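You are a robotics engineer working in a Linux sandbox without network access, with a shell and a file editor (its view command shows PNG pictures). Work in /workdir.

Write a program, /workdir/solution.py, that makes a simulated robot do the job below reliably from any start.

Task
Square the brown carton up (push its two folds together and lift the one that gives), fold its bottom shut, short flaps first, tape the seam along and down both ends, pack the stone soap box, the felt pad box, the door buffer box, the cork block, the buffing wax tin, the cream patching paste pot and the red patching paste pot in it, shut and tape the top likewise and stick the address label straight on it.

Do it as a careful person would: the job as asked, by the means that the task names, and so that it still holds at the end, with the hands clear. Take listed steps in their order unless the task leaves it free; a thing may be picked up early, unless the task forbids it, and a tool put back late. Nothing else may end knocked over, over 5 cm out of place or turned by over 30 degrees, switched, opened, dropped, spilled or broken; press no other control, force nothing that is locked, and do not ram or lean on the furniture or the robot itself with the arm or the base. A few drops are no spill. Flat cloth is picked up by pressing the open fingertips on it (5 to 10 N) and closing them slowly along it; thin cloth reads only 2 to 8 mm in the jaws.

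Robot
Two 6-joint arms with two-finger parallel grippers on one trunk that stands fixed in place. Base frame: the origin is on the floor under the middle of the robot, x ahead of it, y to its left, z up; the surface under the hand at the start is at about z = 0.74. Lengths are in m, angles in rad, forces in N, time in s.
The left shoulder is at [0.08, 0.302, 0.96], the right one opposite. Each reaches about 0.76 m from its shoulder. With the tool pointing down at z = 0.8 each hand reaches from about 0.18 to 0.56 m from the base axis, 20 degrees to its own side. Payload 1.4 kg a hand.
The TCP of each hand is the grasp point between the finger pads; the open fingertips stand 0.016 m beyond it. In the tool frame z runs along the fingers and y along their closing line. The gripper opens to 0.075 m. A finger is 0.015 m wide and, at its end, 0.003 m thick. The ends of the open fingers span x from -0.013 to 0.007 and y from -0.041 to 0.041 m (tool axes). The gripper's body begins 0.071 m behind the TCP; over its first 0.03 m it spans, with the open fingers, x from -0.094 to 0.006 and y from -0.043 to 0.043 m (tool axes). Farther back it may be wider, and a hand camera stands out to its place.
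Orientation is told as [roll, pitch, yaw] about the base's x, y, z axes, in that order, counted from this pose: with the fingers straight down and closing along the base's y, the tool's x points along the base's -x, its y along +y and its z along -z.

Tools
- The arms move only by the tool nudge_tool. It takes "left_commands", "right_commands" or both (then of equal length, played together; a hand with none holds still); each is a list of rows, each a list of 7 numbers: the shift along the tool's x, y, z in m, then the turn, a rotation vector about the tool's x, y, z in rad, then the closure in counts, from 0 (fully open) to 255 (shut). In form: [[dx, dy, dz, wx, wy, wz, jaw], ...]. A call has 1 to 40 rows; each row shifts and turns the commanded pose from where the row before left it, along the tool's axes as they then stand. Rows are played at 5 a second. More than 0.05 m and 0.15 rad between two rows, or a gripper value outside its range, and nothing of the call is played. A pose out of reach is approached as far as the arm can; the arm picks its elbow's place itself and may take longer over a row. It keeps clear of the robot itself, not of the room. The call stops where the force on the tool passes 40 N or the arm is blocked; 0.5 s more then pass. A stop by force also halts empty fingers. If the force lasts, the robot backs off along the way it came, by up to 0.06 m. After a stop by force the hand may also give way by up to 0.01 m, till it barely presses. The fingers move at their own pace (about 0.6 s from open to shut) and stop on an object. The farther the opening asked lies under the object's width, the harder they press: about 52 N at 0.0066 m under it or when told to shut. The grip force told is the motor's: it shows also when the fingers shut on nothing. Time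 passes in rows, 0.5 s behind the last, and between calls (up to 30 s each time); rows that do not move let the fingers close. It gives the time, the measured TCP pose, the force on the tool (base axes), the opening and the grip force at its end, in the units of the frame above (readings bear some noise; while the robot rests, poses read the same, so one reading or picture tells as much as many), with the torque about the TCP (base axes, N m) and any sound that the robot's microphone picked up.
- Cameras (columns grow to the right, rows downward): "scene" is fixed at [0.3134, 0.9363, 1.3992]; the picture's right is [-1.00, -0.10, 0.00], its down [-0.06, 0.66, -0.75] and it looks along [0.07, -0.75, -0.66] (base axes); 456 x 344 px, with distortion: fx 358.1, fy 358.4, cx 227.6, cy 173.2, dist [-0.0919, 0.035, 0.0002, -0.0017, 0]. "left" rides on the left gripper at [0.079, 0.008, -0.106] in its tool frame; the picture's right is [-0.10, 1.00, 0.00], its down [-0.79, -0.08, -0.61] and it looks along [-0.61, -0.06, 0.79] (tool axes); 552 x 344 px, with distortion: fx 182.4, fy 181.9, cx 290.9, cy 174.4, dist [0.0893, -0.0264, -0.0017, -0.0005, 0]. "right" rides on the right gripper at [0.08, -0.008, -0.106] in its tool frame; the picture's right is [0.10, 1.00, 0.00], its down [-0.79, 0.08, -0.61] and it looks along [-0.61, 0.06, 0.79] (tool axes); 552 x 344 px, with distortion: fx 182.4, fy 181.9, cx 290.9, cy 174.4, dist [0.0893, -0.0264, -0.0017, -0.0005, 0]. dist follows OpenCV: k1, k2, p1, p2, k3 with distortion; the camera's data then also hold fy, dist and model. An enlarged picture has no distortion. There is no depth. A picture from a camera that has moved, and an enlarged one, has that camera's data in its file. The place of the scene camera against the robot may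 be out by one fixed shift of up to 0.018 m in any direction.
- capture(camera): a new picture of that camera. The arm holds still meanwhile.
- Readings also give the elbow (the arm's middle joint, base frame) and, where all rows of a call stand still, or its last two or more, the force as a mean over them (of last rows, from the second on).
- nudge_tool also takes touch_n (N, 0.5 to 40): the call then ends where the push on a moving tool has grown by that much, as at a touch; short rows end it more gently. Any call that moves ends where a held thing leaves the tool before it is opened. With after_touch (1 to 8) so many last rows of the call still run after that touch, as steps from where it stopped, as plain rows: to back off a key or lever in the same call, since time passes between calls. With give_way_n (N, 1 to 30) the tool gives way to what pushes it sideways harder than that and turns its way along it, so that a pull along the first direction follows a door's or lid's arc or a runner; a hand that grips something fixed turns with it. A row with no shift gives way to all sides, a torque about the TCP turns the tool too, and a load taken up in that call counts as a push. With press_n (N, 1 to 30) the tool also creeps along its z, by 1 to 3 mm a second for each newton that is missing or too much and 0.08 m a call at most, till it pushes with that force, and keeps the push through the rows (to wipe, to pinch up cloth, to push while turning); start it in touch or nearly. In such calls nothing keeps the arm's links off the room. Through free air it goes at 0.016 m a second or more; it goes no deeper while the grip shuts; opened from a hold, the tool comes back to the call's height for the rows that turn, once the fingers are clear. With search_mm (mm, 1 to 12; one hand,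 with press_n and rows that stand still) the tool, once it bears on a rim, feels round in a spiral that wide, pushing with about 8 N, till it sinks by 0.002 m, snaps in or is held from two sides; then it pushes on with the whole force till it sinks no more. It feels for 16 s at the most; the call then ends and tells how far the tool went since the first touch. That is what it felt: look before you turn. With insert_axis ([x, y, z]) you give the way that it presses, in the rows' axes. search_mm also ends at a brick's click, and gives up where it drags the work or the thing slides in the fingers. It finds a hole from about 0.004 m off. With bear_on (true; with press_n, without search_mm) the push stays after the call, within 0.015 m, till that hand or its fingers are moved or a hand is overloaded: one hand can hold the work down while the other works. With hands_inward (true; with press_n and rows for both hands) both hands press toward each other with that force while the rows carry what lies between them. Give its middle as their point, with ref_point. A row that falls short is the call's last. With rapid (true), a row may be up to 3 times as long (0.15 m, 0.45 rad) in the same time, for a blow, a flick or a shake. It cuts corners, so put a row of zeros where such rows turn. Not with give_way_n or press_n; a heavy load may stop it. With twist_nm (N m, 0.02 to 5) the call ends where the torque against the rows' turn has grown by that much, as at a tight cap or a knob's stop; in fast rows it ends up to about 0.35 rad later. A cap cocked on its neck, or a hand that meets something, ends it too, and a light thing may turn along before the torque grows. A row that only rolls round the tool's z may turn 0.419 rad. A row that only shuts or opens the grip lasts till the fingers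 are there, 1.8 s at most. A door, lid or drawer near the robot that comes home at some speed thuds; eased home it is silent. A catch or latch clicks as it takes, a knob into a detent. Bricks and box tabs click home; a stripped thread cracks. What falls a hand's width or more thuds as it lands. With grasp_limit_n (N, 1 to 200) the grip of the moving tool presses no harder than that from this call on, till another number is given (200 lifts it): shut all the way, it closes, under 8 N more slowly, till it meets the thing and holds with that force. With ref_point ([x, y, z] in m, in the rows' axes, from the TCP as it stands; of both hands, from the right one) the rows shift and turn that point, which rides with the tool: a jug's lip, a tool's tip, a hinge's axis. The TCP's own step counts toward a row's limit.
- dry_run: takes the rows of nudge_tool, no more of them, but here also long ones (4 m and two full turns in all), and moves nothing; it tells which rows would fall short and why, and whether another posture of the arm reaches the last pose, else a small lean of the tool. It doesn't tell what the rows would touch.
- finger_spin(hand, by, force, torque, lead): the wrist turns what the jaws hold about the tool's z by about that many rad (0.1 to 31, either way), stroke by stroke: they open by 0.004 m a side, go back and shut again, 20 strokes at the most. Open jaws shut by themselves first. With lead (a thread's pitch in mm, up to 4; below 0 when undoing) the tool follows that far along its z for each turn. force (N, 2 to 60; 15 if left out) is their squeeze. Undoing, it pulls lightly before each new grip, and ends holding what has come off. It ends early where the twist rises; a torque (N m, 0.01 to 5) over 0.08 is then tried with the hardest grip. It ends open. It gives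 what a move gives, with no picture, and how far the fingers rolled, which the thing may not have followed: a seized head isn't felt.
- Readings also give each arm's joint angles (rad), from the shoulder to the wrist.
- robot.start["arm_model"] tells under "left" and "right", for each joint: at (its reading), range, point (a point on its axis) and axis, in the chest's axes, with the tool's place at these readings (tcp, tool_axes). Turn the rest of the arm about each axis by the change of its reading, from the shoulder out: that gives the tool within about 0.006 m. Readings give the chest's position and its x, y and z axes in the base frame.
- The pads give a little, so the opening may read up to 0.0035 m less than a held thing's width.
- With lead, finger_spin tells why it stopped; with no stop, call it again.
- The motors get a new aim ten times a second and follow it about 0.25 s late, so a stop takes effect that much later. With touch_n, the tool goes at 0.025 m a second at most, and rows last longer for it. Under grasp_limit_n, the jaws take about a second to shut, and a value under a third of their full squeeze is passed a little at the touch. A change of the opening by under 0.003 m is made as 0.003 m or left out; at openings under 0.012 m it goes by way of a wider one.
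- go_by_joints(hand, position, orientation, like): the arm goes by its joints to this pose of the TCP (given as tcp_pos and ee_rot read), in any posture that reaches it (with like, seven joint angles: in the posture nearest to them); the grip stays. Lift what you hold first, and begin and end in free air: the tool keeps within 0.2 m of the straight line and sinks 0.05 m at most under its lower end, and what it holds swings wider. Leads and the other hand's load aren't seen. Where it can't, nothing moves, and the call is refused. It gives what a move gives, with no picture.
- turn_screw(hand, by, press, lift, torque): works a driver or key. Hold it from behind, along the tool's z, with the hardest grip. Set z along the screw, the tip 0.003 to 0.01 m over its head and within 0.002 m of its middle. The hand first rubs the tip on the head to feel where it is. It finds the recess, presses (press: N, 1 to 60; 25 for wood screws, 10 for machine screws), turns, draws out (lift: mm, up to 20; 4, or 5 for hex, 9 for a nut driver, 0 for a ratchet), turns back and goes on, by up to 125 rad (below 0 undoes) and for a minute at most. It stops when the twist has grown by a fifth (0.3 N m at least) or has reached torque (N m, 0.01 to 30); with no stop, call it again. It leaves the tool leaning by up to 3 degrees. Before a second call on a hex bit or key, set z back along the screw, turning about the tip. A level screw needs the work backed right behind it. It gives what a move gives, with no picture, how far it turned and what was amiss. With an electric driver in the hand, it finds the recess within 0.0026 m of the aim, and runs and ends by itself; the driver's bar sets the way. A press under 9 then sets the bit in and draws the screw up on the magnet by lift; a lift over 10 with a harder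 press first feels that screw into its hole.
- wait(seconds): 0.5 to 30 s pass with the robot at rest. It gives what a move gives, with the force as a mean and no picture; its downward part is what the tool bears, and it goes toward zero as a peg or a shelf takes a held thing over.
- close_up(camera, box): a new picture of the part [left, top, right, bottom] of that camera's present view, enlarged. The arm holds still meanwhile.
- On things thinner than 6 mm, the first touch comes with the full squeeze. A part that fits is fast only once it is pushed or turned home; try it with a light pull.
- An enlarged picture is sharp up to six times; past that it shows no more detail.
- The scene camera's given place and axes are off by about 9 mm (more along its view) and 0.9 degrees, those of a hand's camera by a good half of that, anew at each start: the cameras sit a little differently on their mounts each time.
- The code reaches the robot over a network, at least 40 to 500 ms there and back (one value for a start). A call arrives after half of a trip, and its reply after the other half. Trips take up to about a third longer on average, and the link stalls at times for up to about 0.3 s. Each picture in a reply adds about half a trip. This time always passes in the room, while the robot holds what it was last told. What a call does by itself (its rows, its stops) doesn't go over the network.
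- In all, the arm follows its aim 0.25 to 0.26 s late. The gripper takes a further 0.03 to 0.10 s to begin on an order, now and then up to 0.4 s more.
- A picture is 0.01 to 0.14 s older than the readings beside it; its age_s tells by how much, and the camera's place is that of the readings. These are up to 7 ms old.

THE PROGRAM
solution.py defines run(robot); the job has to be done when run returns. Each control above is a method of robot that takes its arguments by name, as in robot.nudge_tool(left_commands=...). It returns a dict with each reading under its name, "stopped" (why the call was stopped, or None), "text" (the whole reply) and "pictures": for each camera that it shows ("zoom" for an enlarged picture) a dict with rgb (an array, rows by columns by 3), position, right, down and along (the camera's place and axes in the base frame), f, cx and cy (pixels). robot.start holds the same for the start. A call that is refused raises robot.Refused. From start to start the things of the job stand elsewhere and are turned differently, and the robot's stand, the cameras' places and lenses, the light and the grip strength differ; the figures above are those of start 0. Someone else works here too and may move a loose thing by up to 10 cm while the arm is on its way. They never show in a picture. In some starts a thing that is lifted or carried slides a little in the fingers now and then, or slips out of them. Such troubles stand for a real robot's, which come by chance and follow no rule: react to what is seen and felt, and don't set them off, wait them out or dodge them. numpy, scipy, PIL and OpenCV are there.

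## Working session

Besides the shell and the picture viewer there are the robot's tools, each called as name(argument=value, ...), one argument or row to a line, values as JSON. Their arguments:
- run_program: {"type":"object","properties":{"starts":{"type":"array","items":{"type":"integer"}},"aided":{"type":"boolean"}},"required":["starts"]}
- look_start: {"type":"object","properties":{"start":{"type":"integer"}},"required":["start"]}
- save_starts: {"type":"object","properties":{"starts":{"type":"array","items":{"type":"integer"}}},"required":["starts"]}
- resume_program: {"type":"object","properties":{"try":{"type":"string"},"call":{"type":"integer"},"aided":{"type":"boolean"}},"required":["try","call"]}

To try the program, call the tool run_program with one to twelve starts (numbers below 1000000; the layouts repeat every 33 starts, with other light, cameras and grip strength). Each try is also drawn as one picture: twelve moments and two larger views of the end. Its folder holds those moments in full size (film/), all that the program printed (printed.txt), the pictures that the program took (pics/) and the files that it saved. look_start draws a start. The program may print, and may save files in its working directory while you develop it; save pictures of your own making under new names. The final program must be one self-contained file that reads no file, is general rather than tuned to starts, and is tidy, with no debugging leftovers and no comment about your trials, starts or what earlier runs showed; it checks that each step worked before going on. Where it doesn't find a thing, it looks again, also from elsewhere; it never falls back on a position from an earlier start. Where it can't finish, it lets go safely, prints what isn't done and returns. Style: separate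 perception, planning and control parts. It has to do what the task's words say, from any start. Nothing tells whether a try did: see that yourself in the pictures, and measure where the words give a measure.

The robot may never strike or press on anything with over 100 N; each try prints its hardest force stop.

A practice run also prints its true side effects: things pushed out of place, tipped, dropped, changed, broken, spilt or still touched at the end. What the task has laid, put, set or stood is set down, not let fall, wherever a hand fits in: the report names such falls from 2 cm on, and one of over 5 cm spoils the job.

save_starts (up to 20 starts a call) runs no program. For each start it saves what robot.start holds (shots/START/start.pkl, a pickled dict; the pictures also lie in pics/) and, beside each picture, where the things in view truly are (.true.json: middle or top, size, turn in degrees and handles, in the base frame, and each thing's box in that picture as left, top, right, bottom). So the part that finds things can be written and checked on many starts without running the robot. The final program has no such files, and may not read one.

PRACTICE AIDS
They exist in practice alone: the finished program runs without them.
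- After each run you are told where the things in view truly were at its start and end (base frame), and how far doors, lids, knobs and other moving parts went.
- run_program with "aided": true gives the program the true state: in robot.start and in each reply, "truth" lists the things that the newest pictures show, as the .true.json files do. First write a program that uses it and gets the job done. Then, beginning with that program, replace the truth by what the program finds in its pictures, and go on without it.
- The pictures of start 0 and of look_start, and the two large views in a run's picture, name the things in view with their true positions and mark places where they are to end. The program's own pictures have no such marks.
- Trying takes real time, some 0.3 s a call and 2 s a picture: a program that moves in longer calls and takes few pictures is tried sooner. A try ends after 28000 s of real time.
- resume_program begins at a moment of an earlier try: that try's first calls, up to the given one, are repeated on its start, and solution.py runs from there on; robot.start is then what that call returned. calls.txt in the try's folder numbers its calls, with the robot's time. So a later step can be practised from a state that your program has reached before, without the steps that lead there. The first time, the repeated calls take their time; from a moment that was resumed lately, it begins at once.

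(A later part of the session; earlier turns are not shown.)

```bash
cd /workdir; cat src/00_head.py src/10_geometry.py src/15_things.py src/20_control.py
```

```text
"""Square a flat carton up, shut and tape its bottom, pack it, shut and tape its top and label it.

The file has five parts:
  geometry    small helpers, the arm's kinematics and the sizes of the things
  control     moving the two soft arms to true poses, and taking pictures
  perception  calibrating the arms on the bench's grain and finding the things in pictures
  planning    hand poses for each step and free places on the bench
  the job     the steps in their order, each checked before the next
"""
import itertools

import cv2
import numpy as np
from scipy.spatial.distance import cdist
from scipy.spatial.transform import Rotation

# ======================================================================================================================
# Geometry
# ======================================================================================================================

X, Y, Z = np.eye(3)
ZERO = np.zeros(3)
HANDS = ('left', 'right')
SIDE = {'left': 1.0, 'right': -1.0}
BENCH = 0.74

# The arm: joint ranges, link lengths, and the TCP as seen from the wrist's centre (tool axes).
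LIMITS = np.array([[-2.583, 3.019], [-1.535, 2.059], [0.035, 3.054], [-1.535, 1.535], [0.035, 3.106], [-2.059, 2.059]])
UPPER, FORE, FORE_RISE, WRIST = 0.264, float(np.hypot(0.245, 0.06)), float(np.arctan2(0.06, 0.245)), 0.074
HAND = np.array([0.044, 0.0, 0.1663])
TIP = np.array([0.0, 0.0, 0.016])
CAMERA = np.array([0.08, 0.0, -0.106])
FINGER_END = np.array([0.0065, 0.003, 0.0])      # half the size of the shut fingers' end
OPEN = 0.075
DOWN = np.diag([-1.0, 1.0, -1.0])


def rad(degrees):
    return np.radians(degrees)


def sind(degrees):
    return np.sin(np.radians(degrees))


def cosd(degrees):
    return np.cos(np.radians(degrees))


def tand(degrees):
    return np.tan(np.radians(degrees))


def wrap(degrees, period=360.0):
    return (degrees + period / 2) % period - period / 2


def norm(v):
    return float(np.linalg.norm(v))


def unit(v):
    v = np.asarray(v, float)
    return v / np.linalg.norm(v)


def cross(a, b):
    return np.array([a[1] * b[2] - a[2] * b[1], a[2] * b[0] - a[0] * b[2], a[0] * b[1] - a[1] * b[0]])


def about_x(angle):
    c, s = np.cos(angle), np.sin(angle)
    return np.array([[1, 0, 0], [0, c, -s], [0, s, c]])


def about_y(angle):
    c, s = np.cos(angle), np.sin(angle)
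    return np.array([[c, 0, s], [0, 1, 0], [-s, 0, c]])


def about_z(angle):
    c, s = np.cos(angle), np.sin(angle)
    return np.array([[c, -s, 0], [s, c, 0], [0, 0, 1]])


def turned(vector):
    return Rotation.from_rotvec(vector).as_matrix()


def rotvec(matrix):
    return Rotation.from_matrix(matrix).as_rotvec()


def angle_between(a, b):
    return float(np.arccos(np.clip(((a * b).sum() - 1) / 2, -1, 1)))


def heading(degrees):
    return np.array([cosd(degrees), sind(degrees), 0.0])


def bearing(v):
    return float(np.degrees(np.arctan2(v[1], v[0])))


def at_height(point, z):
    return np.array([point[0], point[1], z])


def facing(yaw=0.0, pitch=0.0, roll=0.0, spin=0.0):
    """Tool axes from degrees: fingers down, then pitched along the heading yaw and rolled to its left."""
    return about_z(rad(yaw)) @ about_y(-rad(pitch)) @ about_x(rad(roll)) @ about_z(rad(spin)) @ DOWN


def pointing(along, camera_side):
    """Tool axes with the fingers along one direction and the camera as near to another as can be."""
    z = unit(along)
    x = unit(camera_side - z * (z @ camera_side))
    return np.column_stack([x, cross(z, x), z])


def with_point(point, axes, local=TIP):
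    """The tool pose that puts a point of the tool (by default the fingertips' middle) on a point of the room."""
    return np.asarray(point, float) - axes @ local, axes


def shifted(pose, by):
    return pose[0] + by, pose[1]


def between(a, b, part):
    return a[0] + (b[0] - a[0]) * part, turned(rotvec(b[1] @ a[1].T) * part) @ a[1]


def shoulder_of(hand):
    return np.array([0.06, 0.3 * SIDE[hand], 0.96])


def chain(hand, q):
    """The pivots and axes of the six joints, and the tool pose."""
    s = SIDE[hand]
    base = about_z(-s * q[0])
    shoulder = shoulder_of(hand) + base[:, 0] * 0.02
    elbow = shoulder + (base @ about_y(q[1]))[:, 2] * UPPER
    wrist = elbow + base @ about_y(q[1] + q[2] - np.pi / 2) @ [0.245, 0, 0.06]
    pitched = base @ about_y(q[1] + q[2] + q[3] - np.pi / 2)
    centre = wrist + pitched[:, 0] * WRIST
    swung = pitched @ about_z(s * (q[4] - np.pi / 2))
    axes = swung @ about_x(-s * q[5]) @ np.array([[0, 0, 1.0], [0, 1, 0], [-1, 0, 0]])
    pivots = np.array([shoulder_of(hand), shoulder, elbow, wrist, centre, centre])
    joint_axes = np.array([-s * Z, base[:, 1], base[:, 1], base[:, 1], s * pitched[:, 2], -s * swung[:, 0]])
    return pivots, joint_axes, (centre + axes @ HAND, axes)


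def solve_arm(hand, pose):
    """Elbow-up joint angles for a tool pose, and their least margin to a limit (below zero: out of reach)."""
    s = SIDE[hand]
    centre = pose[0] - pose[1] @ HAND - shoulder_of(hand)
    yaw = np.arctan2(centre[1], centre[0])
    local = about_z(-yaw) @ pose[1]
    swing = np.arcsin(np.clip(local[1, 2], -1, 1))
    pitch = np.arctan2(-local[2, 2], local[0, 2])
    if pitch < -np.pi / 2:
        pitch += 2 * np.pi
    rest = (about_y(pitch) @ about_z(swing)).T @ local
    out = np.hypot(centre[0], centre[1]) - 0.02 - WRIST * np.cos(pitch)
    up = centre[2] + WRIST * np.sin(pitch)
    slack = UPPER + FORE - np.hypot(out, up)
    span = np.clip(np.hypot(out, up), 0.03, UPPER + FORE - 1e-6)
    lift = np.arctan2(out, up) - np.arccos((UPPER ** 2 + span ** 2 - FORE ** 2) / (2 * UPPER * span))
    bend = np.pi - np.arccos((UPPER ** 2 + FORE ** 2 - span ** 2) / (2 * UPPER * FORE)) + FORE_RISE
    q = np.array([-s * yaw, lift, bend, pitch - lift - bend + np.pi / 2, np.pi / 2 + s * swing,
                  -s * np.arctan2(rest[2, 1], rest[1, 1])])
    return q, float(min(np.min(q - LIMITS[:, 0]), np.min(LIMITS[:, 1] - q), slack * 10))


def reach_margin(hand, pose):
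    return solve_arm(hand, pose)[1]


def joint_torques(hand, q, loads=()):
    """The moment about each joint of the arm's own weight, and that of forces [(force, tool point)] it exerts."""
    pivots, joint_axes, (tcp, axes) = chain(hand, q)
    masses = [(1, 1.47, (pivots[1] + pivots[2]) / 2), (2, 0.98, (pivots[2] + pivots[3]) / 2),
              (3, 0.47, (pivots[3] + pivots[4]) / 2), (4, 0.4, pivots[4] + axes[:, 2] * 0.02),
              (5, 0.7, pivots[4] + axes @ [0.01, 0, 0.09])]
    weight = np.zeros(6)
    for j in range(1, 6):
        lever = sum(mass * (middle - pivots[j]) for link, mass, middle in masses if link >= j)
        weight[j] = 9.81 * (lever[0] * joint_axes[j][1] - lever[1] * joint_axes[j][0])
    exerted = np.zeros(6)
    for force, point in loads:
        exerted += np.cross(joint_axes, tcp + axes @ point - pivots) @ force
    return weight, exerted


def hand_hull(opening):
    """Balls (tool point, radius) that cover the fingers, the gripper's body and the camera."""
    balls = [(0.088, 0, -0.124, 0.02), (0.045, 0, -0.11, 0.01), (-0.045, 0, -0.125, 0.042)]
    half = opening / 2
    for side in (-1, 1):
        balls += [(0, side * (half + 0.002), 0.011, 0.005), (-0.008, side * (half + 0.004), -0.012, 0.01),
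                  (-0.03, side * (half + 0.004), -0.025, 0.01), (-0.008, side * (half + 0.01), -0.045, 0.014),
                  (-0.05, side * (half + 0.01), -0.047, 0.014), (-0.078, side * (half + 0.014), -0.066, 0.014),
                  (-0.008, side * (half + 0.014), -0.07, 0.014), (-0.008, side * 0.03, -0.08, 0.014),
                  (-0.082, side * 0.03, -0.08, 0.014)]
    return np.array(balls)


def arm_balls(hand, pose, hull):
    """Middles and radii of balls that cover the hand, the wrist with its motor, the forearm and the elbow."""
    pivots, joint_axes, _ = chain(hand, solve_arm(hand, pose)[0])
    elbow, wrist, centre = pivots[2:5]
    crook = wrist + turned(joint_axes[1] * FORE_RISE) @ unit(elbow - wrist) * 0.245
    links = [centre, centre + joint_axes[4] * SIDE[hand] * 0.06, wrist, (2 * wrist + crook) / 3, (wrist + 2 * crook) / 3,
             crook, elbow]
    return (np.vstack([pose[0] + hull[:, :3] @ pose[1].T, links]),
            np.append(hull[:, 3], [0.045, 0.04, 0.045, 0.045, 0.045, 0.055, 0.055]))


# The carton: half the distances between its walls' middles, and its other sizes.
HALF_LENGTH, HALF_WIDTH, WALL, FLAP, CARD = 0.112, 0.0765, 0.101, 0.0755, 0.0035
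END_WALL = 0.15
RIM = {'bottom': BENCH + 0.1765, 'top': BENCH + 0.1045}           # the long flaps' hinges while that end is up
SHORT_DROP = 0.004                                                # the short flaps' hinges lie that much lower
FLAT_LEFT, FLAT_RIGHT, FLAT_TOP = 0.11, -0.26, BENCH + 0.011     # the flat carton, from the middle of its lower long wall

# The tape gun lying on its side, as (left, far) from its roll's middle; far is from the handle to the roll.
HANDLE_LEFT, HANDLE_HEIGHT, GUN_HEIGHT = -0.027, BENCH + 0.025, BENCH + 0.029
CARRY_GRIP, WORK_GRIP = -0.10, -0.085
ROLLER_AT, ROLLER = (-0.060, 0.107), 0.0115
GUN_WEIGHT = 4.0
TAIL = 0.055                                                      # how far the tape runs down each end


class Place:
    """A place on the bench with a heading: far is along it, left is across it."""

    def __init__(self, centre, yaw):
        self.centre, self.yaw = at_height(centre, BENCH), float(yaw)
        self.far, self.left = heading(yaw), heading(yaw + 90)

    def at(self, left=0.0, far=0.0, z=BENCH):
        return at_height(self.centre + self.left * left + self.far * far, z)

    def toward(self, other, part):
        return Place(self.centre + (other.centre - self.centre) * part, self.yaw + wrap(other.yaw - self.yaw) * part)


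class Block:
    """An upright box on the bench that the arms keep clear of."""

    def __init__(self, place, half_left, half_far, top):
        self.place, self.half, self.top = place, np.array([half_left, half_far]), top

    def distances(self, points):
        offsets = points - self.place.centre
        level = np.abs(np.stack([offsets @ self.place.left, offsets @ self.place.far], -1)) - self.half
        beyond = np.concatenate([level, points[..., 2:] - self.top], -1)
        return np.linalg.norm(np.maximum(beyond, 0), axis=-1) + np.minimum(beyond.max(-1), 0)


def lying_block(place):
    return Block(place, HALF_LENGTH + 0.005, WALL / 2 + FLAP, BENCH + 2 * HALF_WIDTH + CARD)


def standing_block(place, top):
    return Block(place, HALF_LENGTH + 0.004, HALF_WIDTH + 0.004, top)


# ======================================================================================================================
# Control
# ======================================================================================================================

FRICTION_LAG = rad([0.25, 0.8, 0.75, 0.6, 0.62, 0.55])      # how far each motor trails its aim
MOTOR_STIFFNESS = np.array([80, 80, 80, 10, 10, 10.0])      # N m / rad
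FULL_GRIP = 200


class Trouble(Exception):
    """A step that didn't work and couldn't be put right."""


class View:
    """One picture with its camera's lens and place."""

    def __init__(self, picture, camera):
        self.camera = camera
        self.rgb = np.ascontiguousarray(picture['rgb'])
        self.position = np.array(picture['position'], float)
        u, _, v = np.linalg.svd(np.array([picture['right'], picture['down'], picture['along']], float).T)
        self.axes = u @ v
        self.lens = np.array([[picture['f'], 0, picture['cx']], [0, picture.get('fy', picture['f']), picture['cy']],
                              [0, 0, 1.0]])
        self.distortion = np.array(picture.get('dist', np.zeros(5)), float)
        self.joints = self.loads = self.opening = self.tool = None

    def pixels(self, local):
        depth = np.maximum(local[..., 2], 1e-4)
        x, y = local[..., 0] / depth, local[..., 1] / depth
        r2 = np.minimum(x * x + y * y, 3.6)
        k1, k2, p1, p2, k3 = self.distortion
        gain = 1 + r2 * (k1 + r2 * (k2 + r2 * k3))
        u = x * gain + 2 * p1 * x * y + p2 * (r2 + 2 * x * x)
        v = y * gain + p1 * (r2 + 2 * y * y) + 2 * p2 * x * y
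        return np.stack([self.lens[0, 0] * u + self.lens[0, 2], self.lens[1, 1] * v + self.lens[1, 2]], -1)

    def project(self, points):
        return self.pixels((np.asarray(points, float) - self.position) @ self.axes)

    def local_rays(self, pixels):
        pixels = np.asarray(pixels, float).reshape(-1, 1, 2)
        flat = cv2.undistortPointsIter(pixels, self.lens, self.distortion, None, None, (3, 30, 1e-8)).reshape(-1, 2)
        return np.column_stack([flat, np.ones(len(flat))])

    def on_level(self, pixels, z):
        rays = self.local_rays(pixels) @ self.axes.T
        return self.position + rays * ((z - self.position[2]) / rays[:, 2])[:, None]

    def sample(self, points, image=None, smooth=cv2.INTER_LINEAR):
        """The picture (or an image of its size) at a 2-D array of points of the room; zero outside the view."""
        pixels = self.project(points).astype(np.float32)
        pixels[(points - self.position) @ self.axes[:, 2] < 0.01] = -10
        return cv2.remap(self.rgb if image is None else image, pixels[..., 0], pixels[..., 1], smooth)


class Arm:
    """One arm: how its readings differ from the truth, and what it was last told."""

    def __init__(self, hand, start):
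        self.hand = hand
        self.offset = np.zeros(6)
        self.give = rad([0.0, 0.02, 0.17, 0.08, 0.0, 0.12])
        self.play = np.zeros(6)
        self.aim = self.read_pose(start)
        camera = View(start['pictures'][hand], hand)
        self.mount = self.aim[1].T @ (camera.position - self.aim[0]), self.aim[1].T @ camera.axes
        self.goal = self.aim
        self.lag, self.trim = np.zeros(6), np.zeros(6)
        self.opening = OPEN
        self.push, self.push_point = ZERO, TIP
        self.carried = []

    def read_pose(self, reply):
        axes = Rotation.from_euler('xyz', reply[self.hand + '_ee_rot']).as_matrix() @ DOWN
        return np.array(reply[self.hand + '_tcp_pos'], float), axes

    def read_joints(self, reply):
        return (solve_arm(self.hand, self.read_pose(reply))[0] + np.delete(reply[self.hand + '_joint angles'], 2)) / 2

    def loads(self):
        return [(self.push, self.push_point)] + self.carried

    def bending(self, q, loads):
        """True joint angles less the read ones, and the torque that the loads ask of the motors."""
        weight, exerted = joint_torques(self.hand, q, loads)
        moment = weight - exerted
        return self.offset + self.give * moment + self.play * np.tanh(moment / 0.05), exerted

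    def true_pose(self, q, loads):
        return chain(self.hand, q + self.bending(q, loads)[0])[2]

    def place_camera(self, view):
        view.tool = position, axes = self.true_pose(view.joints, view.loads)
        view.position, view.axes = position + axes @ self.mount[0], axes @ self.mount[1]

    def row_to(self, pose):
        """The nudge_tool row that brings the tool to a true pose, allowing for sag, friction and the loads."""
        q = solve_arm(self.hand, pose)[0]
        self.lag = np.clip(self.lag + (q - solve_arm(self.hand, self.goal)[0]) / 0.003, -1, 1)
        bending, exerted = self.bending(q, self.loads())
        aim = q - bending + self.lag * FRICTION_LAG + self.trim + exerted / MOTOR_STIFFNESS
        position, axes = chain(self.hand, np.clip(aim, LIMITS[:, 0] + 0.015, LIMITS[:, 1] - 0.015))[2]
        shift, turn = self.aim[1].T @ (position - self.aim[0]), rotvec(self.aim[1].T @ axes)
        part = min(1.0, 0.0495 / (norm(shift) + 1e-9), 0.149 / (norm(turn) + 1e-9))
        shift, turn = shift * part, turn * part
        self.aim = self.aim[0] + self.aim[1] @ shift, self.aim[1] @ turned(turn)
        self.goal = pose
        return [*map(float, shift), *map(float, turn), int(np.clip(round(255 * (1 - self.opening / OPEN)), 0, 255))]


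def swing_poses(hand, start, goal, step, turn):
    """Through free air: the TCP goes straight while the wrist turns the way that its joints allow."""
    first, last = solve_arm(hand, start)[0], solve_arm(hand, goal)[0]

    def at(part):
        by_joints = chain(hand, first + (last - first) * part)[2]
        straight = start[0] + (goal[0] - start[0]) * part
        for blend in (1.0, 0.66, 0.33):
            found = by_joints[0] + (straight - by_joints[0]) * blend, by_joints[1]
            if reach_margin(hand, found) > 0.04:
                return found
        return by_joints

    marks = [start] + [at(part) for part in np.linspace(0, 1, 13)[1:-1]] + [goal]
    cost = np.cumsum([0] + [max(norm(b[0] - a[0]) / step, angle_between(a[1], b[1]) / turn, 1e-6)
                            for a, b in zip(marks, marks[1:])])
    rows = int(np.ceil(cost[-1]))
    places = np.interp(np.arange(1, rows + 1) / rows * cost[-1], cost, np.arange(len(marks)))
    lower = np.minimum(places.astype(int), len(marks) - 2)
    return [between(marks[i], marks[i + 1], place - i) for i, place in zip(lower, places)]


class Path:
    """A way for one hand, row by row; each row is (pose, opening, push)."""

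    def __init__(self, arm):
        self.hand = arm.hand
        self.pose, self.opening, self.push = arm.goal, arm.opening, arm.push
        self.rows = []

    def through(self, poses, opening=None, push=None):
        """Rows at these poses, over which the push changes evenly; a new opening is asked for at once."""
        first = self.push
        self.opening = self.opening if opening is None else opening
        self.push = first if push is None else np.asarray(push, float)
        for i, pose in enumerate(poses):
            self.rows.append((pose, self.opening, first + (self.push - first) * (i + 1) / len(poses)))
        self.pose = poses[-1]
        return self

    def line(self, pose, step=0.03, turn=0.11, rows=1, **changes):
        pose = np.asarray(pose[0], float), pose[1]
        rows = max(rows, int(np.ceil(norm(pose[0] - self.pose[0]) / step)),
                   int(np.ceil(angle_between(pose[1], self.pose[1]) / turn)))
        return self.through([between(self.pose, pose, (i + 1) / rows) for i in range(rows)], **changes)

    def by(self, shift, **options):
        return self.line(shifted(self.pose, shift), **options)

    def hold(self, rows=1, **changes):
        return self.through([self.pose] * rows, **changes)

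    def swing(self, pose, step=0.04, **changes):
        return self.through(swing_poses(self.hand, self.pose, (np.asarray(pose[0], float), pose[1]), step, 0.135), **changes)


class Rig:
    """The robot, spoken to in true poses."""

    def __init__(self, robot):
        self.robot = robot
        self.reply = robot.start
        self.arms = {hand: Arm(hand, robot.start) for hand in HANDS}
        self.lenses = {camera: View(picture, camera) for camera, picture in robot.start['pictures'].items()}
        self.stop = None

    def call(self, tool, **arguments):
        reply = getattr(self.robot, tool)(**arguments)
        if 'left_tcp_pos' in reply:
            self.reply = reply
        return reply

    def pose(self, hand):
        arm = self.arms[hand]
        return arm.true_pose(arm.read_joints(self.reply), arm.loads())

    def tip(self, hand):
        position, axes = self.pose(hand)
        return position + axes @ TIP

    def miss(self, hand):
        """Where the fingertips are, less where they are meant to be."""
        goal = self.arms[hand].goal
        return self.tip(hand) - goal[0] - goal[1] @ TIP

    def width(self, hand):
        return self.reply[hand + '_gripper_width']

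    def path(self, hand):
        return Path(self.arms[hand])

    def play(self, *paths, **options):
        """Play the paths together. Returns False where they were cut short, with the reason in self.stop."""
        self.stop = None
        length = max(len(path.rows) for path in paths) + 1
        calls = int(np.ceil(length / 40))
        for rows in np.array_split(np.arange(length), calls):
            commands = {}
            for path in paths:
                arm = self.arms[path.hand]
                commands[path.hand + '_commands'] = out = []
                for i in rows:
                    pose, arm.opening, arm.push = path.rows[min(i, len(path.rows) - 1)]
                    out.append(arm.row_to(pose))
            reply = self.call('nudge_tool', **commands, **options)
            short = [text for key, text in reply.items() if 'out of reach' in key]
            if reply['stopped'] or short:
                self.stop = reply['stopped'] or 'out of reach: ' + str(short[0])
                for path in paths:
                    self.start_afresh(path.hand)
                return False
        return True

    def start_afresh(self, hand):
        """After a call that was cut short, the robot's aim is where the hand stands."""
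        arm = self.arms[hand]
        arm.aim, arm.push = arm.read_pose(self.reply), ZERO
        arm.lag, arm.trim = np.zeros(6), np.zeros(6)
        arm.goal = self.pose(hand)

    def settle(self, *hands, tolerance=0.002, tries=2):
        """In free air: correct what is left between the pose asked for and the pose read."""
        for _ in range(tries):
            off = [hand for hand in hands if norm(self.miss(hand)) > tolerance]
            if not off:
                return
            for hand in off:
                arm = self.arms[hand]
                error = solve_arm(hand, arm.goal)[0] - solve_arm(hand, self.pose(hand))[0]
                large = np.abs(error) > 0.002
                arm.trim = arm.trim + np.where(large & (np.sign(error) * arm.lag > 0.9), 0.8 * error, 0)
                arm.lag = np.where(large, np.sign(error), arm.lag)
            self.play(*[self.path(hand).hold() for hand in off])

    def wait(self, seconds):
        self.call('wait', seconds=seconds)

    def look(self, camera, box=None):
        """A new picture, or an enlarged part [left, top, right, bottom] of the camera's view."""
        if box is None:
            view = View(self.call('capture', camera=camera)['pictures'][camera], camera)
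        else:
            view = View(self.call('close_up', camera=camera, box=[int(v) for v in box])['pictures']['zoom'], camera)
        if camera in HANDS:
            arm = self.arms[camera]
            view.joints, view.loads, view.opening = arm.read_joints(self.reply), arm.loads(), self.width(camera)
            arm.place_camera(view)
        return view
```

```bash
cd /workdir; cat src/50_planning.py
```

```text
# ======================================================================================================================
# Planning
# ======================================================================================================================

# Postures for the first look round, (x, y, z, pitch, roll, spin) for the left and the right hand.
SURVEY = [
    ((0.36, 0.33, 0.98, 20, 0, 0), (0.36, -0.33, 0.98, 20, 0, 0)),
    ((0.42, 0.13, 0.89, 21, 7, 61), (0.35, -0.28, 0.93, 34, -7, 105)),
    ((0.35, 0.47, 1.0, 26, -8, 129), (0.36, -0.09, 0.9, 26, 3, 117)),
    ((0.44, 0.36, 0.93, 51, -18, 70), (0.45, -0.05, 0.89, 9, -5, 138)),
    ((0.43, 0.44, 0.97, 1, 23, -1), (0.47, 0.01, 0.99, 27, 23, 94)),
    ((0.35, 0.35, 0.96, 11, 42, -56), (0.41, -0.04, 0.92, 14, 30, 107)),
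    ((0.49, 0.49, 1.02, 24, -3, -75), (0.52, 0.0, 0.9, 22, 2, 129)),
    ((0.33, 0.33, 0.95, 16, -25, -84), (0.33, -0.04, 0.95, 37, -5, 110)),
    ((0.4, -0.04, 0.98, 13, -23, 16), (0.37, -0.49, 0.99, 15, 9, 33)),
    ((0.33, 0.08, 0.99, 44, 14, -100), (0.42, -0.38, 1.02, 18, 26, -83)),
    ((0.38, 0.09, 0.93, 8, -23, -123), (0.43, -0.47, 0.92, 27, 24, -132)),
    ((0.48, -0.1, 0.99, 18, -36, -143), (0.39, -0.43, 0.92, 44, 12, -124)),
]
REST = {hand: (np.array([0.36, 0.33 * SIDE[hand], 1.03]), facing(0, 35)) for hand in HANDS}
FOLD_OPENING = 0.022
FOLD_HEIGHT = CARD + END_WALL * sind(2)
OVERBEND = 138


def easiest(hand, ways, enough=0.15):
    """The first of these ways (lists of poses) that the arm follows with ease, or else the one it follows best."""
    best, most = None, -np.inf
    for way in ways:
        margin = min(reach_margin(hand, pose) for pose in way)
        if margin > most:
            best, most = way, margin
        if margin > enough:
            break
    return best


def clearance(hand, pose, hull, blocks):
    middles, radii = arm_balls(hand, pose, hull)
    return min([(middles[:, 2] - BENCH - radii).min()] + [(block.distances(middles) - radii).min() for block in blocks])


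def within_reach(hand, pose):
    """This pose, or one near it with the joints inside their ranges."""
    return chain(hand, np.clip(solve_arm(hand, pose)[0], LIMITS[:, 0] + 0.12, LIMITS[:, 1] - 0.12))[2]


def clear_way(hand, start, goal, hull, blocks):
    """Poses to swing through, the goal last, so that the arm and what it holds pass the blocks."""
    wanted = min(0.02, clearance(hand, start, hull, blocks), clearance(hand, goal, hull, blocks)) - 0.003
    homeward = unit(at_height(shoulder_of(hand) - (start[0] + goal[0]) / 2, 0))
    detours = [Z * up + homeward * back + cross(Z, homeward) * side for up in (0, 0.04, 0.08, 0.13, 0.2, 0.27)
               for back in (0, 0.05, 0.11) for side in (0, 0.08, -0.08)]
    best, most = None, -np.inf
    for detour in sorted(detours, key=norm):
        lifted = [within_reach(hand, shifted(end, detour)) for end in (start, goal)]
        for way in ([lifted[0], goal], [lifted[1], goal], [*lifted, goal]) if detour.any() else ([goal],):
            room = np.inf
            for pose in (pose for a, b in zip([start] + way, way) for pose in swing_poses(hand, a, b, 0.025, 0.135)):
                room = min(room, clearance(hand, pose, hull, blocks))
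                if room <= most:
                    break
            if room > most:
                best, most = way, room
            if most >= wanted:
                return best
    return best


def backed(pose, by):
    return pose[0] - pose[1][:, 2] * by, pose[1]


def drag_way(hand, start, end):
    """Shut fingertips on the flat carton, from one place of it to another."""
    along = 0.06 if hand == 'left' else -0.17
    places = [start.toward(end, part) for part in np.linspace(0, 1, 8)]
    return easiest(hand, ([with_point(place.at(along, 0, FLAT_TOP), facing(place.yaw, pitch, -roll * SIDE[hand]))
                           for place in places] for pitch in (0, -10, 10, 20, 30) for roll in (15, 25)))


def fold_way(flat, rise):
    """The right hand's pose for each angle of the end walls: one fingertip at the right fold, one over the top."""
    def pose(angle, pitch):
        fold = flat.at(-FLAT_LEFT - END_WALL * cosd(angle), 0, BENCH + CARD + END_WALL * sind(angle) + rise)
        axes = facing(flat.yaw, np.interp(angle, [30, 100], [0, pitch]), np.interp(angle, [20, 70], [28, 14]))
        return with_point(fold - Z * np.interp(angle, [2, 30], [0, 0.002]), axes, TIP - Y * FOLD_OPENING / 2)

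    pitches = (0, 10, 20, 30, 40)
    margins = [min(reach_margin('right', pose(angle, pitch)) for angle in (60, 90, 120, 145)) for pitch in pitches]
    pitch = pitches[int(np.argmax(np.minimum(margins, 0.2)))]
    return lambda angle: pose(angle, pitch)


def clamp_pose(hand, carton, point, pitch, slant):
    """Both open fingertips on an end wall. They point pitch degrees below its far side, slant off the wall's normal."""
    inward = -SIDE[hand] * carton.left
    ahead = carton.far * cosd(pitch) - Z * sind(pitch)
    axes = pointing(inward * cosd(slant) + ahead * sind(slant), inward * sind(slant) - ahead * cosd(slant))
    return with_point(point - inward * (HALF_LENGTH + CARD / 2), axes, TIP + X * 0.006)


def roll_ways(start, end, low, high, grip, pitch=20):
    """Both hands' ways to turn the carton a quarter turn, its top away from the robot, and carry it to a new place.

    Before the turn it spans low to high (far, up) from its walls' middle; grip is (far, up) from there too."""
    corners = np.array(list(itertools.product(*zip(low, high))))
    steps = [(0, 0, 0), (0, 0, 0.02)] + [(90 * part, part, 0.02) for part in np.linspace(0, 1, 13)[1:]] + [(90, 1, 0)]
    holds = []
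    for angle, part, lift in steps:
        place = start.toward(end, part)
        turn = np.array([[cosd(angle), sind(angle)], [-sind(angle), cosd(angle)]])
        far, up = turn @ grip
        holds.append((place, place.at(0, far, BENCH + lift + up - (corners @ turn.T)[:, 1].min()), pitch + angle))
    slants = [(a, b) for a in (20, 25, 15, 30) for b in (20, 25, 15, 30)]
    return {hand: easiest(hand, ([clamp_pose(hand, *hold, a + (b - a) * i / (len(holds) - 1))
                                  for i, hold in enumerate(holds)] for a, b in slants)) for hand in HANDS}


def pinch_pose(hinge, yaw, tilt, rise):
    """The left hand, raised by rise degrees, on the edge of a long flap that points at the robot and tilt degrees up."""
    flap, back = (-heading(yaw) * cosd(angle) + Z * sind(angle) for angle in (tilt, rise))
    left = heading(yaw + 90)
    return hinge + flap * (FLAP - 0.02) + left * 0.012, pointing(-back * cosd(40) - left * sind(40), left)


def stand_way(lying, end, height):
    """The left hand's way to stand the lying carton up by its upper long flap, whose hinge ends that high."""
    first = Place(lying.at(0, height - WALL / 2), lying.yaw)
    last = Place(end.at(0, -HALF_WIDTH - CARD / 2), end.yaw)
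    way = []
    for tilt, rise, moved, turned_by, lift in ((0, 15, 0, 0, 0), (5, 15, 0, 0, 0), (16, 18, 0, 0, 0.002),
                                               (35, 37, 0.25, 0, 0.005), (55, 57, 0.6, 0, 0.01), (70, 72, 0.85, 0.3, 0.02),
                                               (85, 87, 1, 1, 0.015), (90, 92, 1, 1, 0.008), (90, 91, 1, 1, 0)):
        edge = Place(first.toward(last, moved).centre, first.toward(last, turned_by).yaw)
        hinge = edge.at(0, (2 * HALF_WIDTH + CARD / 2) * sind(tilt) - height * cosd(tilt),
                        BENCH + lift + height * sind(tilt) + (2 * HALF_WIDTH + CARD / 2) * cosd(tilt))
        way.append(pinch_pose(hinge, edge.yaw, tilt, rise))
    return way


class Flap:
    """How one hand's shut fingertips fold a flap in. The left hand takes the left short flap and the far long one.

    Each hand reaches in from its own side with its camera outward: that way it fits between the long flaps."""

    def __init__(self, hand, carton, rim, short):
        self.short, self.end, self.aside = short, carton.left * SIDE[hand], carton.far
        if short:
            self.outward, self.hinge = self.end, carton.at(HALF_LENGTH * SIDE[hand], 0.005, rim - SHORT_DROP)
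        else:
            self.outward, self.hinge = carton.far * SIDE[hand], carton.at(0, HALF_WIDTH * SIDE[hand], rim)
            if hand == 'right':
                self.end, self.aside = -carton.far, -carton.left

    def touch(self, angle):
        """The hand's pose on the flap at this angle, and the push that usually bends it on from there."""
        lean, skew = (np.interp(angle, [90, 150], [38, 24]), 5) if self.short else (57, -12)
        axes = pointing(-Z - self.end * tand(lean) + self.aside * tand(skew), self.end)
        radius = np.interp(angle, [30, 150], [0.065, 0.054])
        up, out = Z * cosd(angle) - self.outward * sind(angle), self.outward * cosd(angle) + Z * sind(angle)
        corner = np.clip(-0.02 * out @ axes, -FINGER_END, FINGER_END)
        moment = np.interp(angle, [0, 10, 22, 35, 70, 150], [0, 0.7, 1, 1, 0.82, 0.66]) * (0.29 if self.short else 0.45)
        return with_point(self.hinge + up * radius + out * CARD / 2, axes, TIP + corner), -out * moment / radius

    def angle_at(self, tip, aimed):
        """The flap's angle, from where the fingertips have got to when they were aimed at another."""
        position, axes = self.touch(aimed)[0]
        there, meant = (np.degrees(np.arctan2((self.hinge - point) @ self.outward, point[2] - self.hinge[2]))
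                        for point in (tip, position + axes @ TIP))
        return aimed + wrap(there - meant)


def handle_pose(gun, to_work):
    """The hand on the lying gun's handle: as it comes, or the other way round, as it has to be to work the gun."""
    grip = WORK_GRIP if to_work else CARRY_GRIP
    return gun.at(HANDLE_LEFT, grip, HANDLE_HEIGHT), facing(gun.yaw, 10 * to_work, 0, 180 * to_work)


def on_gun(left, far, to_work=True):
    """A point of the held gun's middle plane, in tool axes."""
    gun = Place(ZERO, 0)
    position, axes = handle_pose(gun, to_work)
    return axes.T @ (gun.at(left, far, GUN_HEIGHT) - position)


def roller_pose(carton, along, z, tilt):
    """The hand with the gun's roller over the seam, and the gun tilted from straight down toward the carton's left."""
    ahead = -Z * cosd(tilt) + carton.left * sind(tilt)
    gun = np.column_stack([ahead, cross(ahead, carton.far), -carton.far])
    return with_point(carton.at(along, 0, z), gun @ handle_pose(Place(ZERO, 0), True)[1], on_gun(*ROLLER_AT))


def seam_pose(carton, along, z):
    """The left hand's open fingertips on both long flaps."""
    def pose(lean):
        return with_point(carton.at(along, 0, z), pointing(-Z - carton.left * tand(lean), carton.left))

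    return easiest('left', ([pose(lean)] for lean in (30, 25, 20, 15, 10, 0)))[0]


def steady_pose(carton, z):
    """The left hand's shut fingertips on the shut carton's far left corner, with the arm low and out of the gun's way."""
    return easiest('left', ([with_point(carton.at(0.095, 0.055, z + 0.003), facing(yaw, 75, 0, 90))]
                            for yaw in (-90, -82, -75, -65)))[0]


def flap_pinch(carton, rim):
    """The left hand from above on the standing near flap."""
    return carton.at(0, -HALF_WIDTH, rim + FLAP - 0.02), facing(carton.yaw - 90, 30)


def swivel_pose(hand, carton, z):
    """Shut fingertips on one end of the shut carton's top."""
    return with_point(carton.at(0.09 * SIDE[hand], 0, z), facing(-50 if hand == 'left' else 25, 22))


def view_pose(point, axes, distance):
    """The hand's pose, with these axes, that has a point in the free middle of its camera's view."""
    return with_point(point, axes, CAMERA + distance * np.array([-sind(10), 0, cosd(10)]))
```

```bash
cd /workdir; cat src/60_job.py
```

```text
# ======================================================================================================================
# The job
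# ======================================================================================================================

class Job:
    def __init__(self, robot):
        self.rig = Rig(robot)
        self.eyes = Eyes(self.rig)
        self.blocks, self.held = {}, {}

    def travel(self, hand, pose, opening=None):
        """A path through free air to this pose, round the things on the bench."""
        path = self.rig.path(hand)
        hull = hand_hull(max(path.opening, opening or 0))
        if hand in self.held:
            hull = np.vstack([hull, self.held[hand]])
        for via in clear_way(hand, path.pose, pose, hull, list(self.blocks.values())):
            path.swing(via, opening=opening, push=ZERO)
        return path

    def swing(self, opening=None, **poses):
        """Through free air to these poses."""
        return self.rig.play(*[self.rig.path(hand).swing(pose, opening=opening) for hand, pose in poses.items()])

    def survey(self):
        rig = self.rig
        calibration = Calibration(rig.arms)
        for poses in SURVEY + SURVEY[:1]:
            rig.play(*[rig.path(hand).swing((pose[:3], facing(0, *pose[3:]))).hold() for hand, pose in zip(HANDS, poses)])
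            for hand in HANDS:
                calibration.add(rig.look(hand))
                if sum(mark[0] == hand for mark in calibration.marks) < 4:
                    calibration.add_fingers(rig.look(hand, FINGER_BOX))
        if calibration.solve() > 0.0015:
            raise Trouble("the hand cameras' pictures of the bench don't agree")
        for hand in HANDS:
            rig.arms[hand].goal = rig.pose(hand)
        self.eyes.overview = calibration.views

    def drag_flat(self, start, end):
        rig = self.rig
        ways = {hand: drag_way(hand, start, end) for hand in HANDS}
        self.swing(0, **{hand: shifted(ways[hand][0], Z * 0.08) for hand in HANDS})
        paths = []
        for hand, way in ways.items():
            path = rig.path(hand).line(shifted(way[0], Z * 0.012)).line(way[0], rows=2).hold(2, push=-Z * 5)
            for pose in way[1:]:
                path.line(pose, rows=1 + int(norm(end.centre - start.centre) / 0.1))
            paths.append(path.hold().hold(push=ZERO).by(Z * 0.06))
        rig.play(*paths)

    def push_folds(self, flat, rise):
        """Push the folds together and lift the right one half way. Returns its poses by angle, or None if it didn't give."""
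        rig = self.rig
        stop = with_point(flat.at(FLAT_LEFT + 0.008, 0, BENCH), facing(flat.yaw, 0, -35), TIP + Y * 0.003)
        beside = shifted(fold_way(flat, -FOLD_HEIGHT)(2), -flat.left * 0.014)

        def span():
            return norm(rig.tip('left') - rig.tip('right'))

        rig.play(rig.path('left').swing(shifted(stop, Z * 0.04), opening=0).line(stop, rows=4).hold(2, push=-Z * 3),
                 rig.path('right').swing(shifted(beside, Z * 0.04), opening=FOLD_OPENING).line(beside, rows=4)
                 .hold(2, push=-Z * 5))
        at_fold = fold_way(Place(flat.at(0.012), flat.yaw), np.clip(rig.miss('right')[2], -0.006, 0.004) - 0.0015 + rise)
        rig.play(rig.path('right').hold(push=ZERO).line(shifted(at_fold(2), -flat.left * 0.024), rows=2)
                 .by(flat.left * 0.004, rows=2))
        rig.settle('right', tolerance=0.001)
        rig.play(rig.path('right').line(shifted(at_fold(2), flat.left * 0.014), rows=8))
        rig.play(rig.path('left').hold(3, push=-Z * 2 - flat.left * 7),
                 rig.path('right').line(at_fold(2), rows=3, push=flat.left * 7))
        flat_span, gave = span(), False
        if rig.miss('right') @ flat.left < 0.009:
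            left, right = rig.path('left'), rig.path('right')
            for angle, squeeze in ((2, 14), (2, 21), (3, 28), (4, 30), (6, 30), (8, 28), (10, 24), (12, 20), (14, 17),
                                   (17, 14), (21, 11), (25, 9), (30, 8), (35, 7), (40, 7), (45, 7)):
                left.hold(push=-Z * 2 - flat.left * squeeze)
                right.through([at_fold(angle)], push=flat.left * squeeze - Z * np.interp(angle, [10, 40], [0, 2]))
            rig.play(left, right)
            gave = 0.014 < flat_span - span() < 0.04
        if gave:
            return at_fold
        rig.play(rig.path('left').hold(8, push=ZERO).by(flat.left * 0.01 + Z * 0.04),
                 rig.path('right').line(shifted(at_fold(4), -flat.left * 0.005), rows=8, push=ZERO).by(-flat.left * 0.02)
                 .by(Z * 0.04))
        return None

    def raise_walls(self, flat, at_fold):
        """Go on from half way, and hold the walls past square until their creases have set."""
        rig = self.rig
        left, right = rig.path('left'), rig.path('right')
        for angle in range(50, 95, 5):
            squeeze = np.interp(angle, [45, 60, 90], [6, 4, 2.5])
            left.hold(push=-Z * 2 - flat.left * squeeze)
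            right.through([at_fold(angle)], push=flat.left * squeeze - Z * np.interp(angle, [40, 80], [2, 6]))
        rig.play(left, right)
        rig.play(rig.path('left').by(flat.left * 0.015 + Z * 0.01, rows=3, push=ZERO).by(flat.left * 0.06 + Z * 0.14))
        rig.play(rig.path('right').through([at_fold(angle) for angle in np.linspace(95, OVERBEND, 10)], push=-Z * 4))
        rig.wait(15)
        right = rig.path('right').through([at_fold(angle) for angle in np.linspace(OVERBEND, 100, 8)], push=-Z * 2)
        rig.play(right.hold(2, push=ZERO).by(Z * 0.03 - flat.left * 0.02, step=0.012).swing(REST['right']))

    def swivel(self, start, end, top):
        """Turn the shut carton where it stands, with a hand on each end of its top."""
        rig = self.rig
        rig.play(*[self.travel(hand, swivel_pose(hand, start, top + 0.03), 0) for hand in HANDS])
        rig.settle(*HANDS)
        paths = []
        for hand in HANDS:
            path = rig.path(hand).line(swivel_pose(hand, start, top), rows=3).hold(2, push=-Z * 4)
            path.through([swivel_pose(hand, start.toward(end, part), top) for part in np.linspace(0, 1, 13)[1:]])
            paths.append(path.hold(2).hold(2, push=ZERO).by(Z * 0.05))
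        rig.play(*paths)
        self.blocks['carton'] = standing_block(end, top)

    def roll_over(self, start, end, low, high, grip):
        rig = self.rig
        ways = roll_ways(start, end, low, high, grip)
        outward = {hand: start.left * SIDE[hand] for hand in HANDS}
        rig.play(*[self.travel(hand, shifted(ways[hand][0], outward[hand] * 0.04 + Z * 0.03), 0.055) for hand in HANDS])
        rig.play(*[rig.path(hand).line(shifted(ways[hand][0], outward[hand] * 0.02)) for hand in HANDS])
        rig.settle(*HANDS)
        rig.play(*[rig.path(hand).line(ways[hand][0], rows=4).hold(4, push=-outward[hand] * 7) for hand in HANDS])
        paths = {hand: rig.path(hand) for hand in HANDS}
        for left, right in list(zip(ways['left'], ways['right']))[1:]:
            squeeze = unit(right[0] - left[0]) * 7
            paths['left'].through([between(paths['left'].pose, left, 0.5), left], push=squeeze)
            paths['right'].through([between(paths['right'].pose, right, 0.5), right], push=-squeeze)
        for hand, path in paths.items():
            path.hold(2).hold(3, push=ZERO).by(end.left * SIDE[hand] * 0.03, rows=3).swing(REST[hand])
        rig.play(*paths.values())

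    def stand_up(self, lying, end, height):
        """Take the lying carton by its upper long flap and stand it with that end up."""
        rig = self.rig
        way = stand_way(lying, end, height)
        self.blocks['carton'] = lying_block(lying)
        rig.play(self.travel('left', shifted(way[0], lying.left * 0.02 - lying.far * 0.06), 0.06)
                 .line(way[0], step=0.015)
                 .line(way[1], rows=3, opening=0.02).line(way[2], rows=4, opening=0), grasp_limit_n=30)
        path = rig.path('left')
        for pose in way[3:]:
            path.line(pose, step=0.02, turn=0.08)
        rig.play(path.hold(2, push=-Z * 2).hold(push=ZERO))
        rig.play(rig.path('left').hold(3, opening=0.04).line(backed(way[-1], 0.06), step=0.02), grasp_limit_n=FULL_GRIP)
        self.blocks['carton'] = standing_block(end, BENCH + height + FLAP)
        rig.play(self.travel('left', REST['left']))

    def slide_by_flap(self, start, end, rim):
        """Move the standing carton by its near long flap."""
        rig = self.rig
        pose = flap_pinch(start, rim)
        rig.play(self.travel('left', backed(pose, 0.06), 0.06))
        rig.settle('left')
        rig.play(rig.path('left').line(pose, step=0.02).hold(4, opening=0), grasp_limit_n=40)
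        path = rig.path('left')
        for part in np.linspace(0, 1, 5)[1:]:
            path.line(flap_pinch(start.toward(end, part), rim), step=0.015, turn=0.06)
        rig.play(path)
        rig.settle('left')
        rig.play(rig.path('left').hold(3, opening=0.03).line(backed(path.pose, 0.06), step=0.02), grasp_limit_n=FULL_GRIP)
        self.blocks['carton'] = standing_block(end, rim + FLAP)

    def fold_pair(self, carton, rim, short):
        """Both hands fold two opposite flaps in together, so that their pushes cancel, and hold them to set the creases.

        The arms are much softer than the creases are even, so each push is adjusted to how far its flap has come."""
        rig = self.rig
        flaps = {hand: Flap(hand, carton, rim, short) for hand in HANDS}
        effort = {hand: 1.0 for hand in HANDS}
        last, aimed = (151 if short else 92), -20

        def along(hand, angles, shares):
            path = rig.path(hand)
            for angle, share in zip(angles, shares):
                pose, push = flaps[hand].touch(angle)
                path.through([pose], push=push * share * effort[hand])
            return path

        rig.play(*[self.travel(hand, flaps[hand].touch(aimed)[0], 0) for hand in HANDS])
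        rig.settle(*HANDS)
        target = 20
        for _ in range(14):
            angles = np.linspace(aimed, target, int(abs(target - aimed) / 5) + 2)[1:]
            rig.play(*[along(hand, angles, np.ones(len(angles))) for hand in HANDS])
            aimed = target
            reached = {hand: flaps[hand].angle_at(rig.tip(hand), aimed) for hand in HANDS}
            behind = min(reached.values())
            if aimed == last and behind > last - (4 if short else 10):
                break
            for hand in HANDS:
                effort[hand] = np.clip(effort[hand] + 0.012 * (aimed - reached[hand]), 0.5, 1.7)
            target = np.clip(behind + (15 if behind < 45 else 28), aimed, last)
        rig.wait(20 if short else 4)
        angles = np.linspace(aimed, 0.5 * aimed, 10)[1:]
        rig.play(*[along(hand, angles, np.linspace(0.6, 0, 9) ** 2).by(Z * 0.06) for hand in HANDS])

    def take_gun(self, gun, to_work):
        rig = self.rig
        pose = handle_pose(gun, to_work)
        rig.play(rig.path('right').swing(shifted(pose, Z * 0.09), opening=0.065).line(shifted(pose, Z * 0.045)))
        rig.settle('right')
        rig.play(rig.path('right').line(pose, step=0.015).hold(3, opening=0))
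        rig.arms['right'].carried = [(Z * GUN_WEIGHT, on_gun(-0.01, 0, to_work))]
        rig.play(rig.path('right').by(Z * 0.04, rows=5))

    def lay_gun(self, gun, to_work):
        rig = self.rig
        pose = handle_pose(gun, to_work)
        rig.play(rig.path('right').swing(shifted(pose, Z * 0.04)).line(pose, step=0.008))
        rig.arms['right'].carried = []
        rig.play(rig.path('right').hold(3).hold(3, opening=0.065).by(Z * 0.09))

    def run_tape(self, carton, top):
        """With the gun in hand: up the right wall, along the seam and down the left wall.

        The tape only sticks where the roller bears on it, so the left hand holds the flaps down and the carton still."""
        rig = self.rig
        end = HALF_LENGTH + CARD / 2 + ROLLER
        rig.arms['right'].push_point = on_gun(*ROLLER_AT)

        def roll(*stations):
            """Through stations (along, height over the top, tilt, push along, push down). Returns where the roller is."""
            path = rig.path('right')
            for along, height, tilt, push, down in stations:
                path.line(roller_pose(carton, along, top + height, tilt), step=0.008, turn=0.06,
                          push=carton.left * push - Z * down)
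            rig.play(path)
            position, axes = rig.pose('right')
            roller = position + axes @ on_gun(*ROLLER_AT)
            return (roller - carton.centre) @ carton.left, roller[2] - top

        rig.play(self.travel('left', seam_pose(carton, 0.07, top + 0.07), 0.05),
                 self.travel('right', roller_pose(carton, -end - 0.03, top - TAIL, 0)))
        rig.settle(*HANDS)
        rig.play(rig.path('left').line(seam_pose(carton, 0.07, top + 0.04)).line(seam_pose(carton, 0.07, top), rows=8, push=-Z * 14))
        wall, _ = roll((-end, -TAIL, 0, 0, 0), (-end, -TAIL, 0, 3, 0), (-end, -TAIL, 0, 6, 0))
        wall, _ = roll((wall, -0.012, 0, 6, 0))
        for rise in np.arange(-0.004, 0.04, 0.004):
            along, level = roll((wall, rise, 0, 4.5, 0))
            if along > wall + 0.004:
                break
        _, level = roll((wall + 0.016, level + 0.002, 0, 3, 2), (wall + 0.024, level + 0.002, 0, 2, 7), (wall + 0.05, level, 0, 1, 9),
                        (-0.03, level, 0, 1, 10))
        steady = steady_pose(carton, top)
        rig.play(rig.path('left').hold(3, push=ZERO).line(backed(rig.arms['left'].goal, 0.04), opening=0)
                 .swing(shifted(steady, Z * 0.04)).line(steady, rows=4).hold(4, push=-Z * 15))
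        wall += 2 * end
        _, level = roll((0.03, level, -15, 0.5, 9), (wall - 0.035, level, -36, 0.5, 8))
        roll((wall - 0.016, level, -36, 0, 6.5))
        roll((wall - 0.016, level, -36, 0, 2), (wall - 0.016, level, -36, 0, 0), (wall, level - 0.002, -36, 0, 0),
             (wall + 0.002, level - 0.02, -36, 0, 1))
        wall, _ = roll((wall, level - 0.02, -36, -3, 1), (wall, level - 0.02, -36, -6, 1))
        roll((wall, level - ROLLER - TAIL, -36, -6, 1))
        roll((wall, level - ROLLER - TAIL, -36, -2, 0), (wall + 0.01, level - ROLLER - TAIL, -36, 0, 0))
        rig.play(rig.path('right').line(roller_pose(carton, wall + 0.01, top + 0.05, -15), step=0.015)
                 .line(roller_pose(carton, 0, top + 0.08, 0)))
        rig.play(rig.path('left').hold(3, push=ZERO).by(Z * 0.03).line(backed(shifted(steady, Z * 0.03), 0.06)))
        rig.arms['right'].push_point = TIP
```

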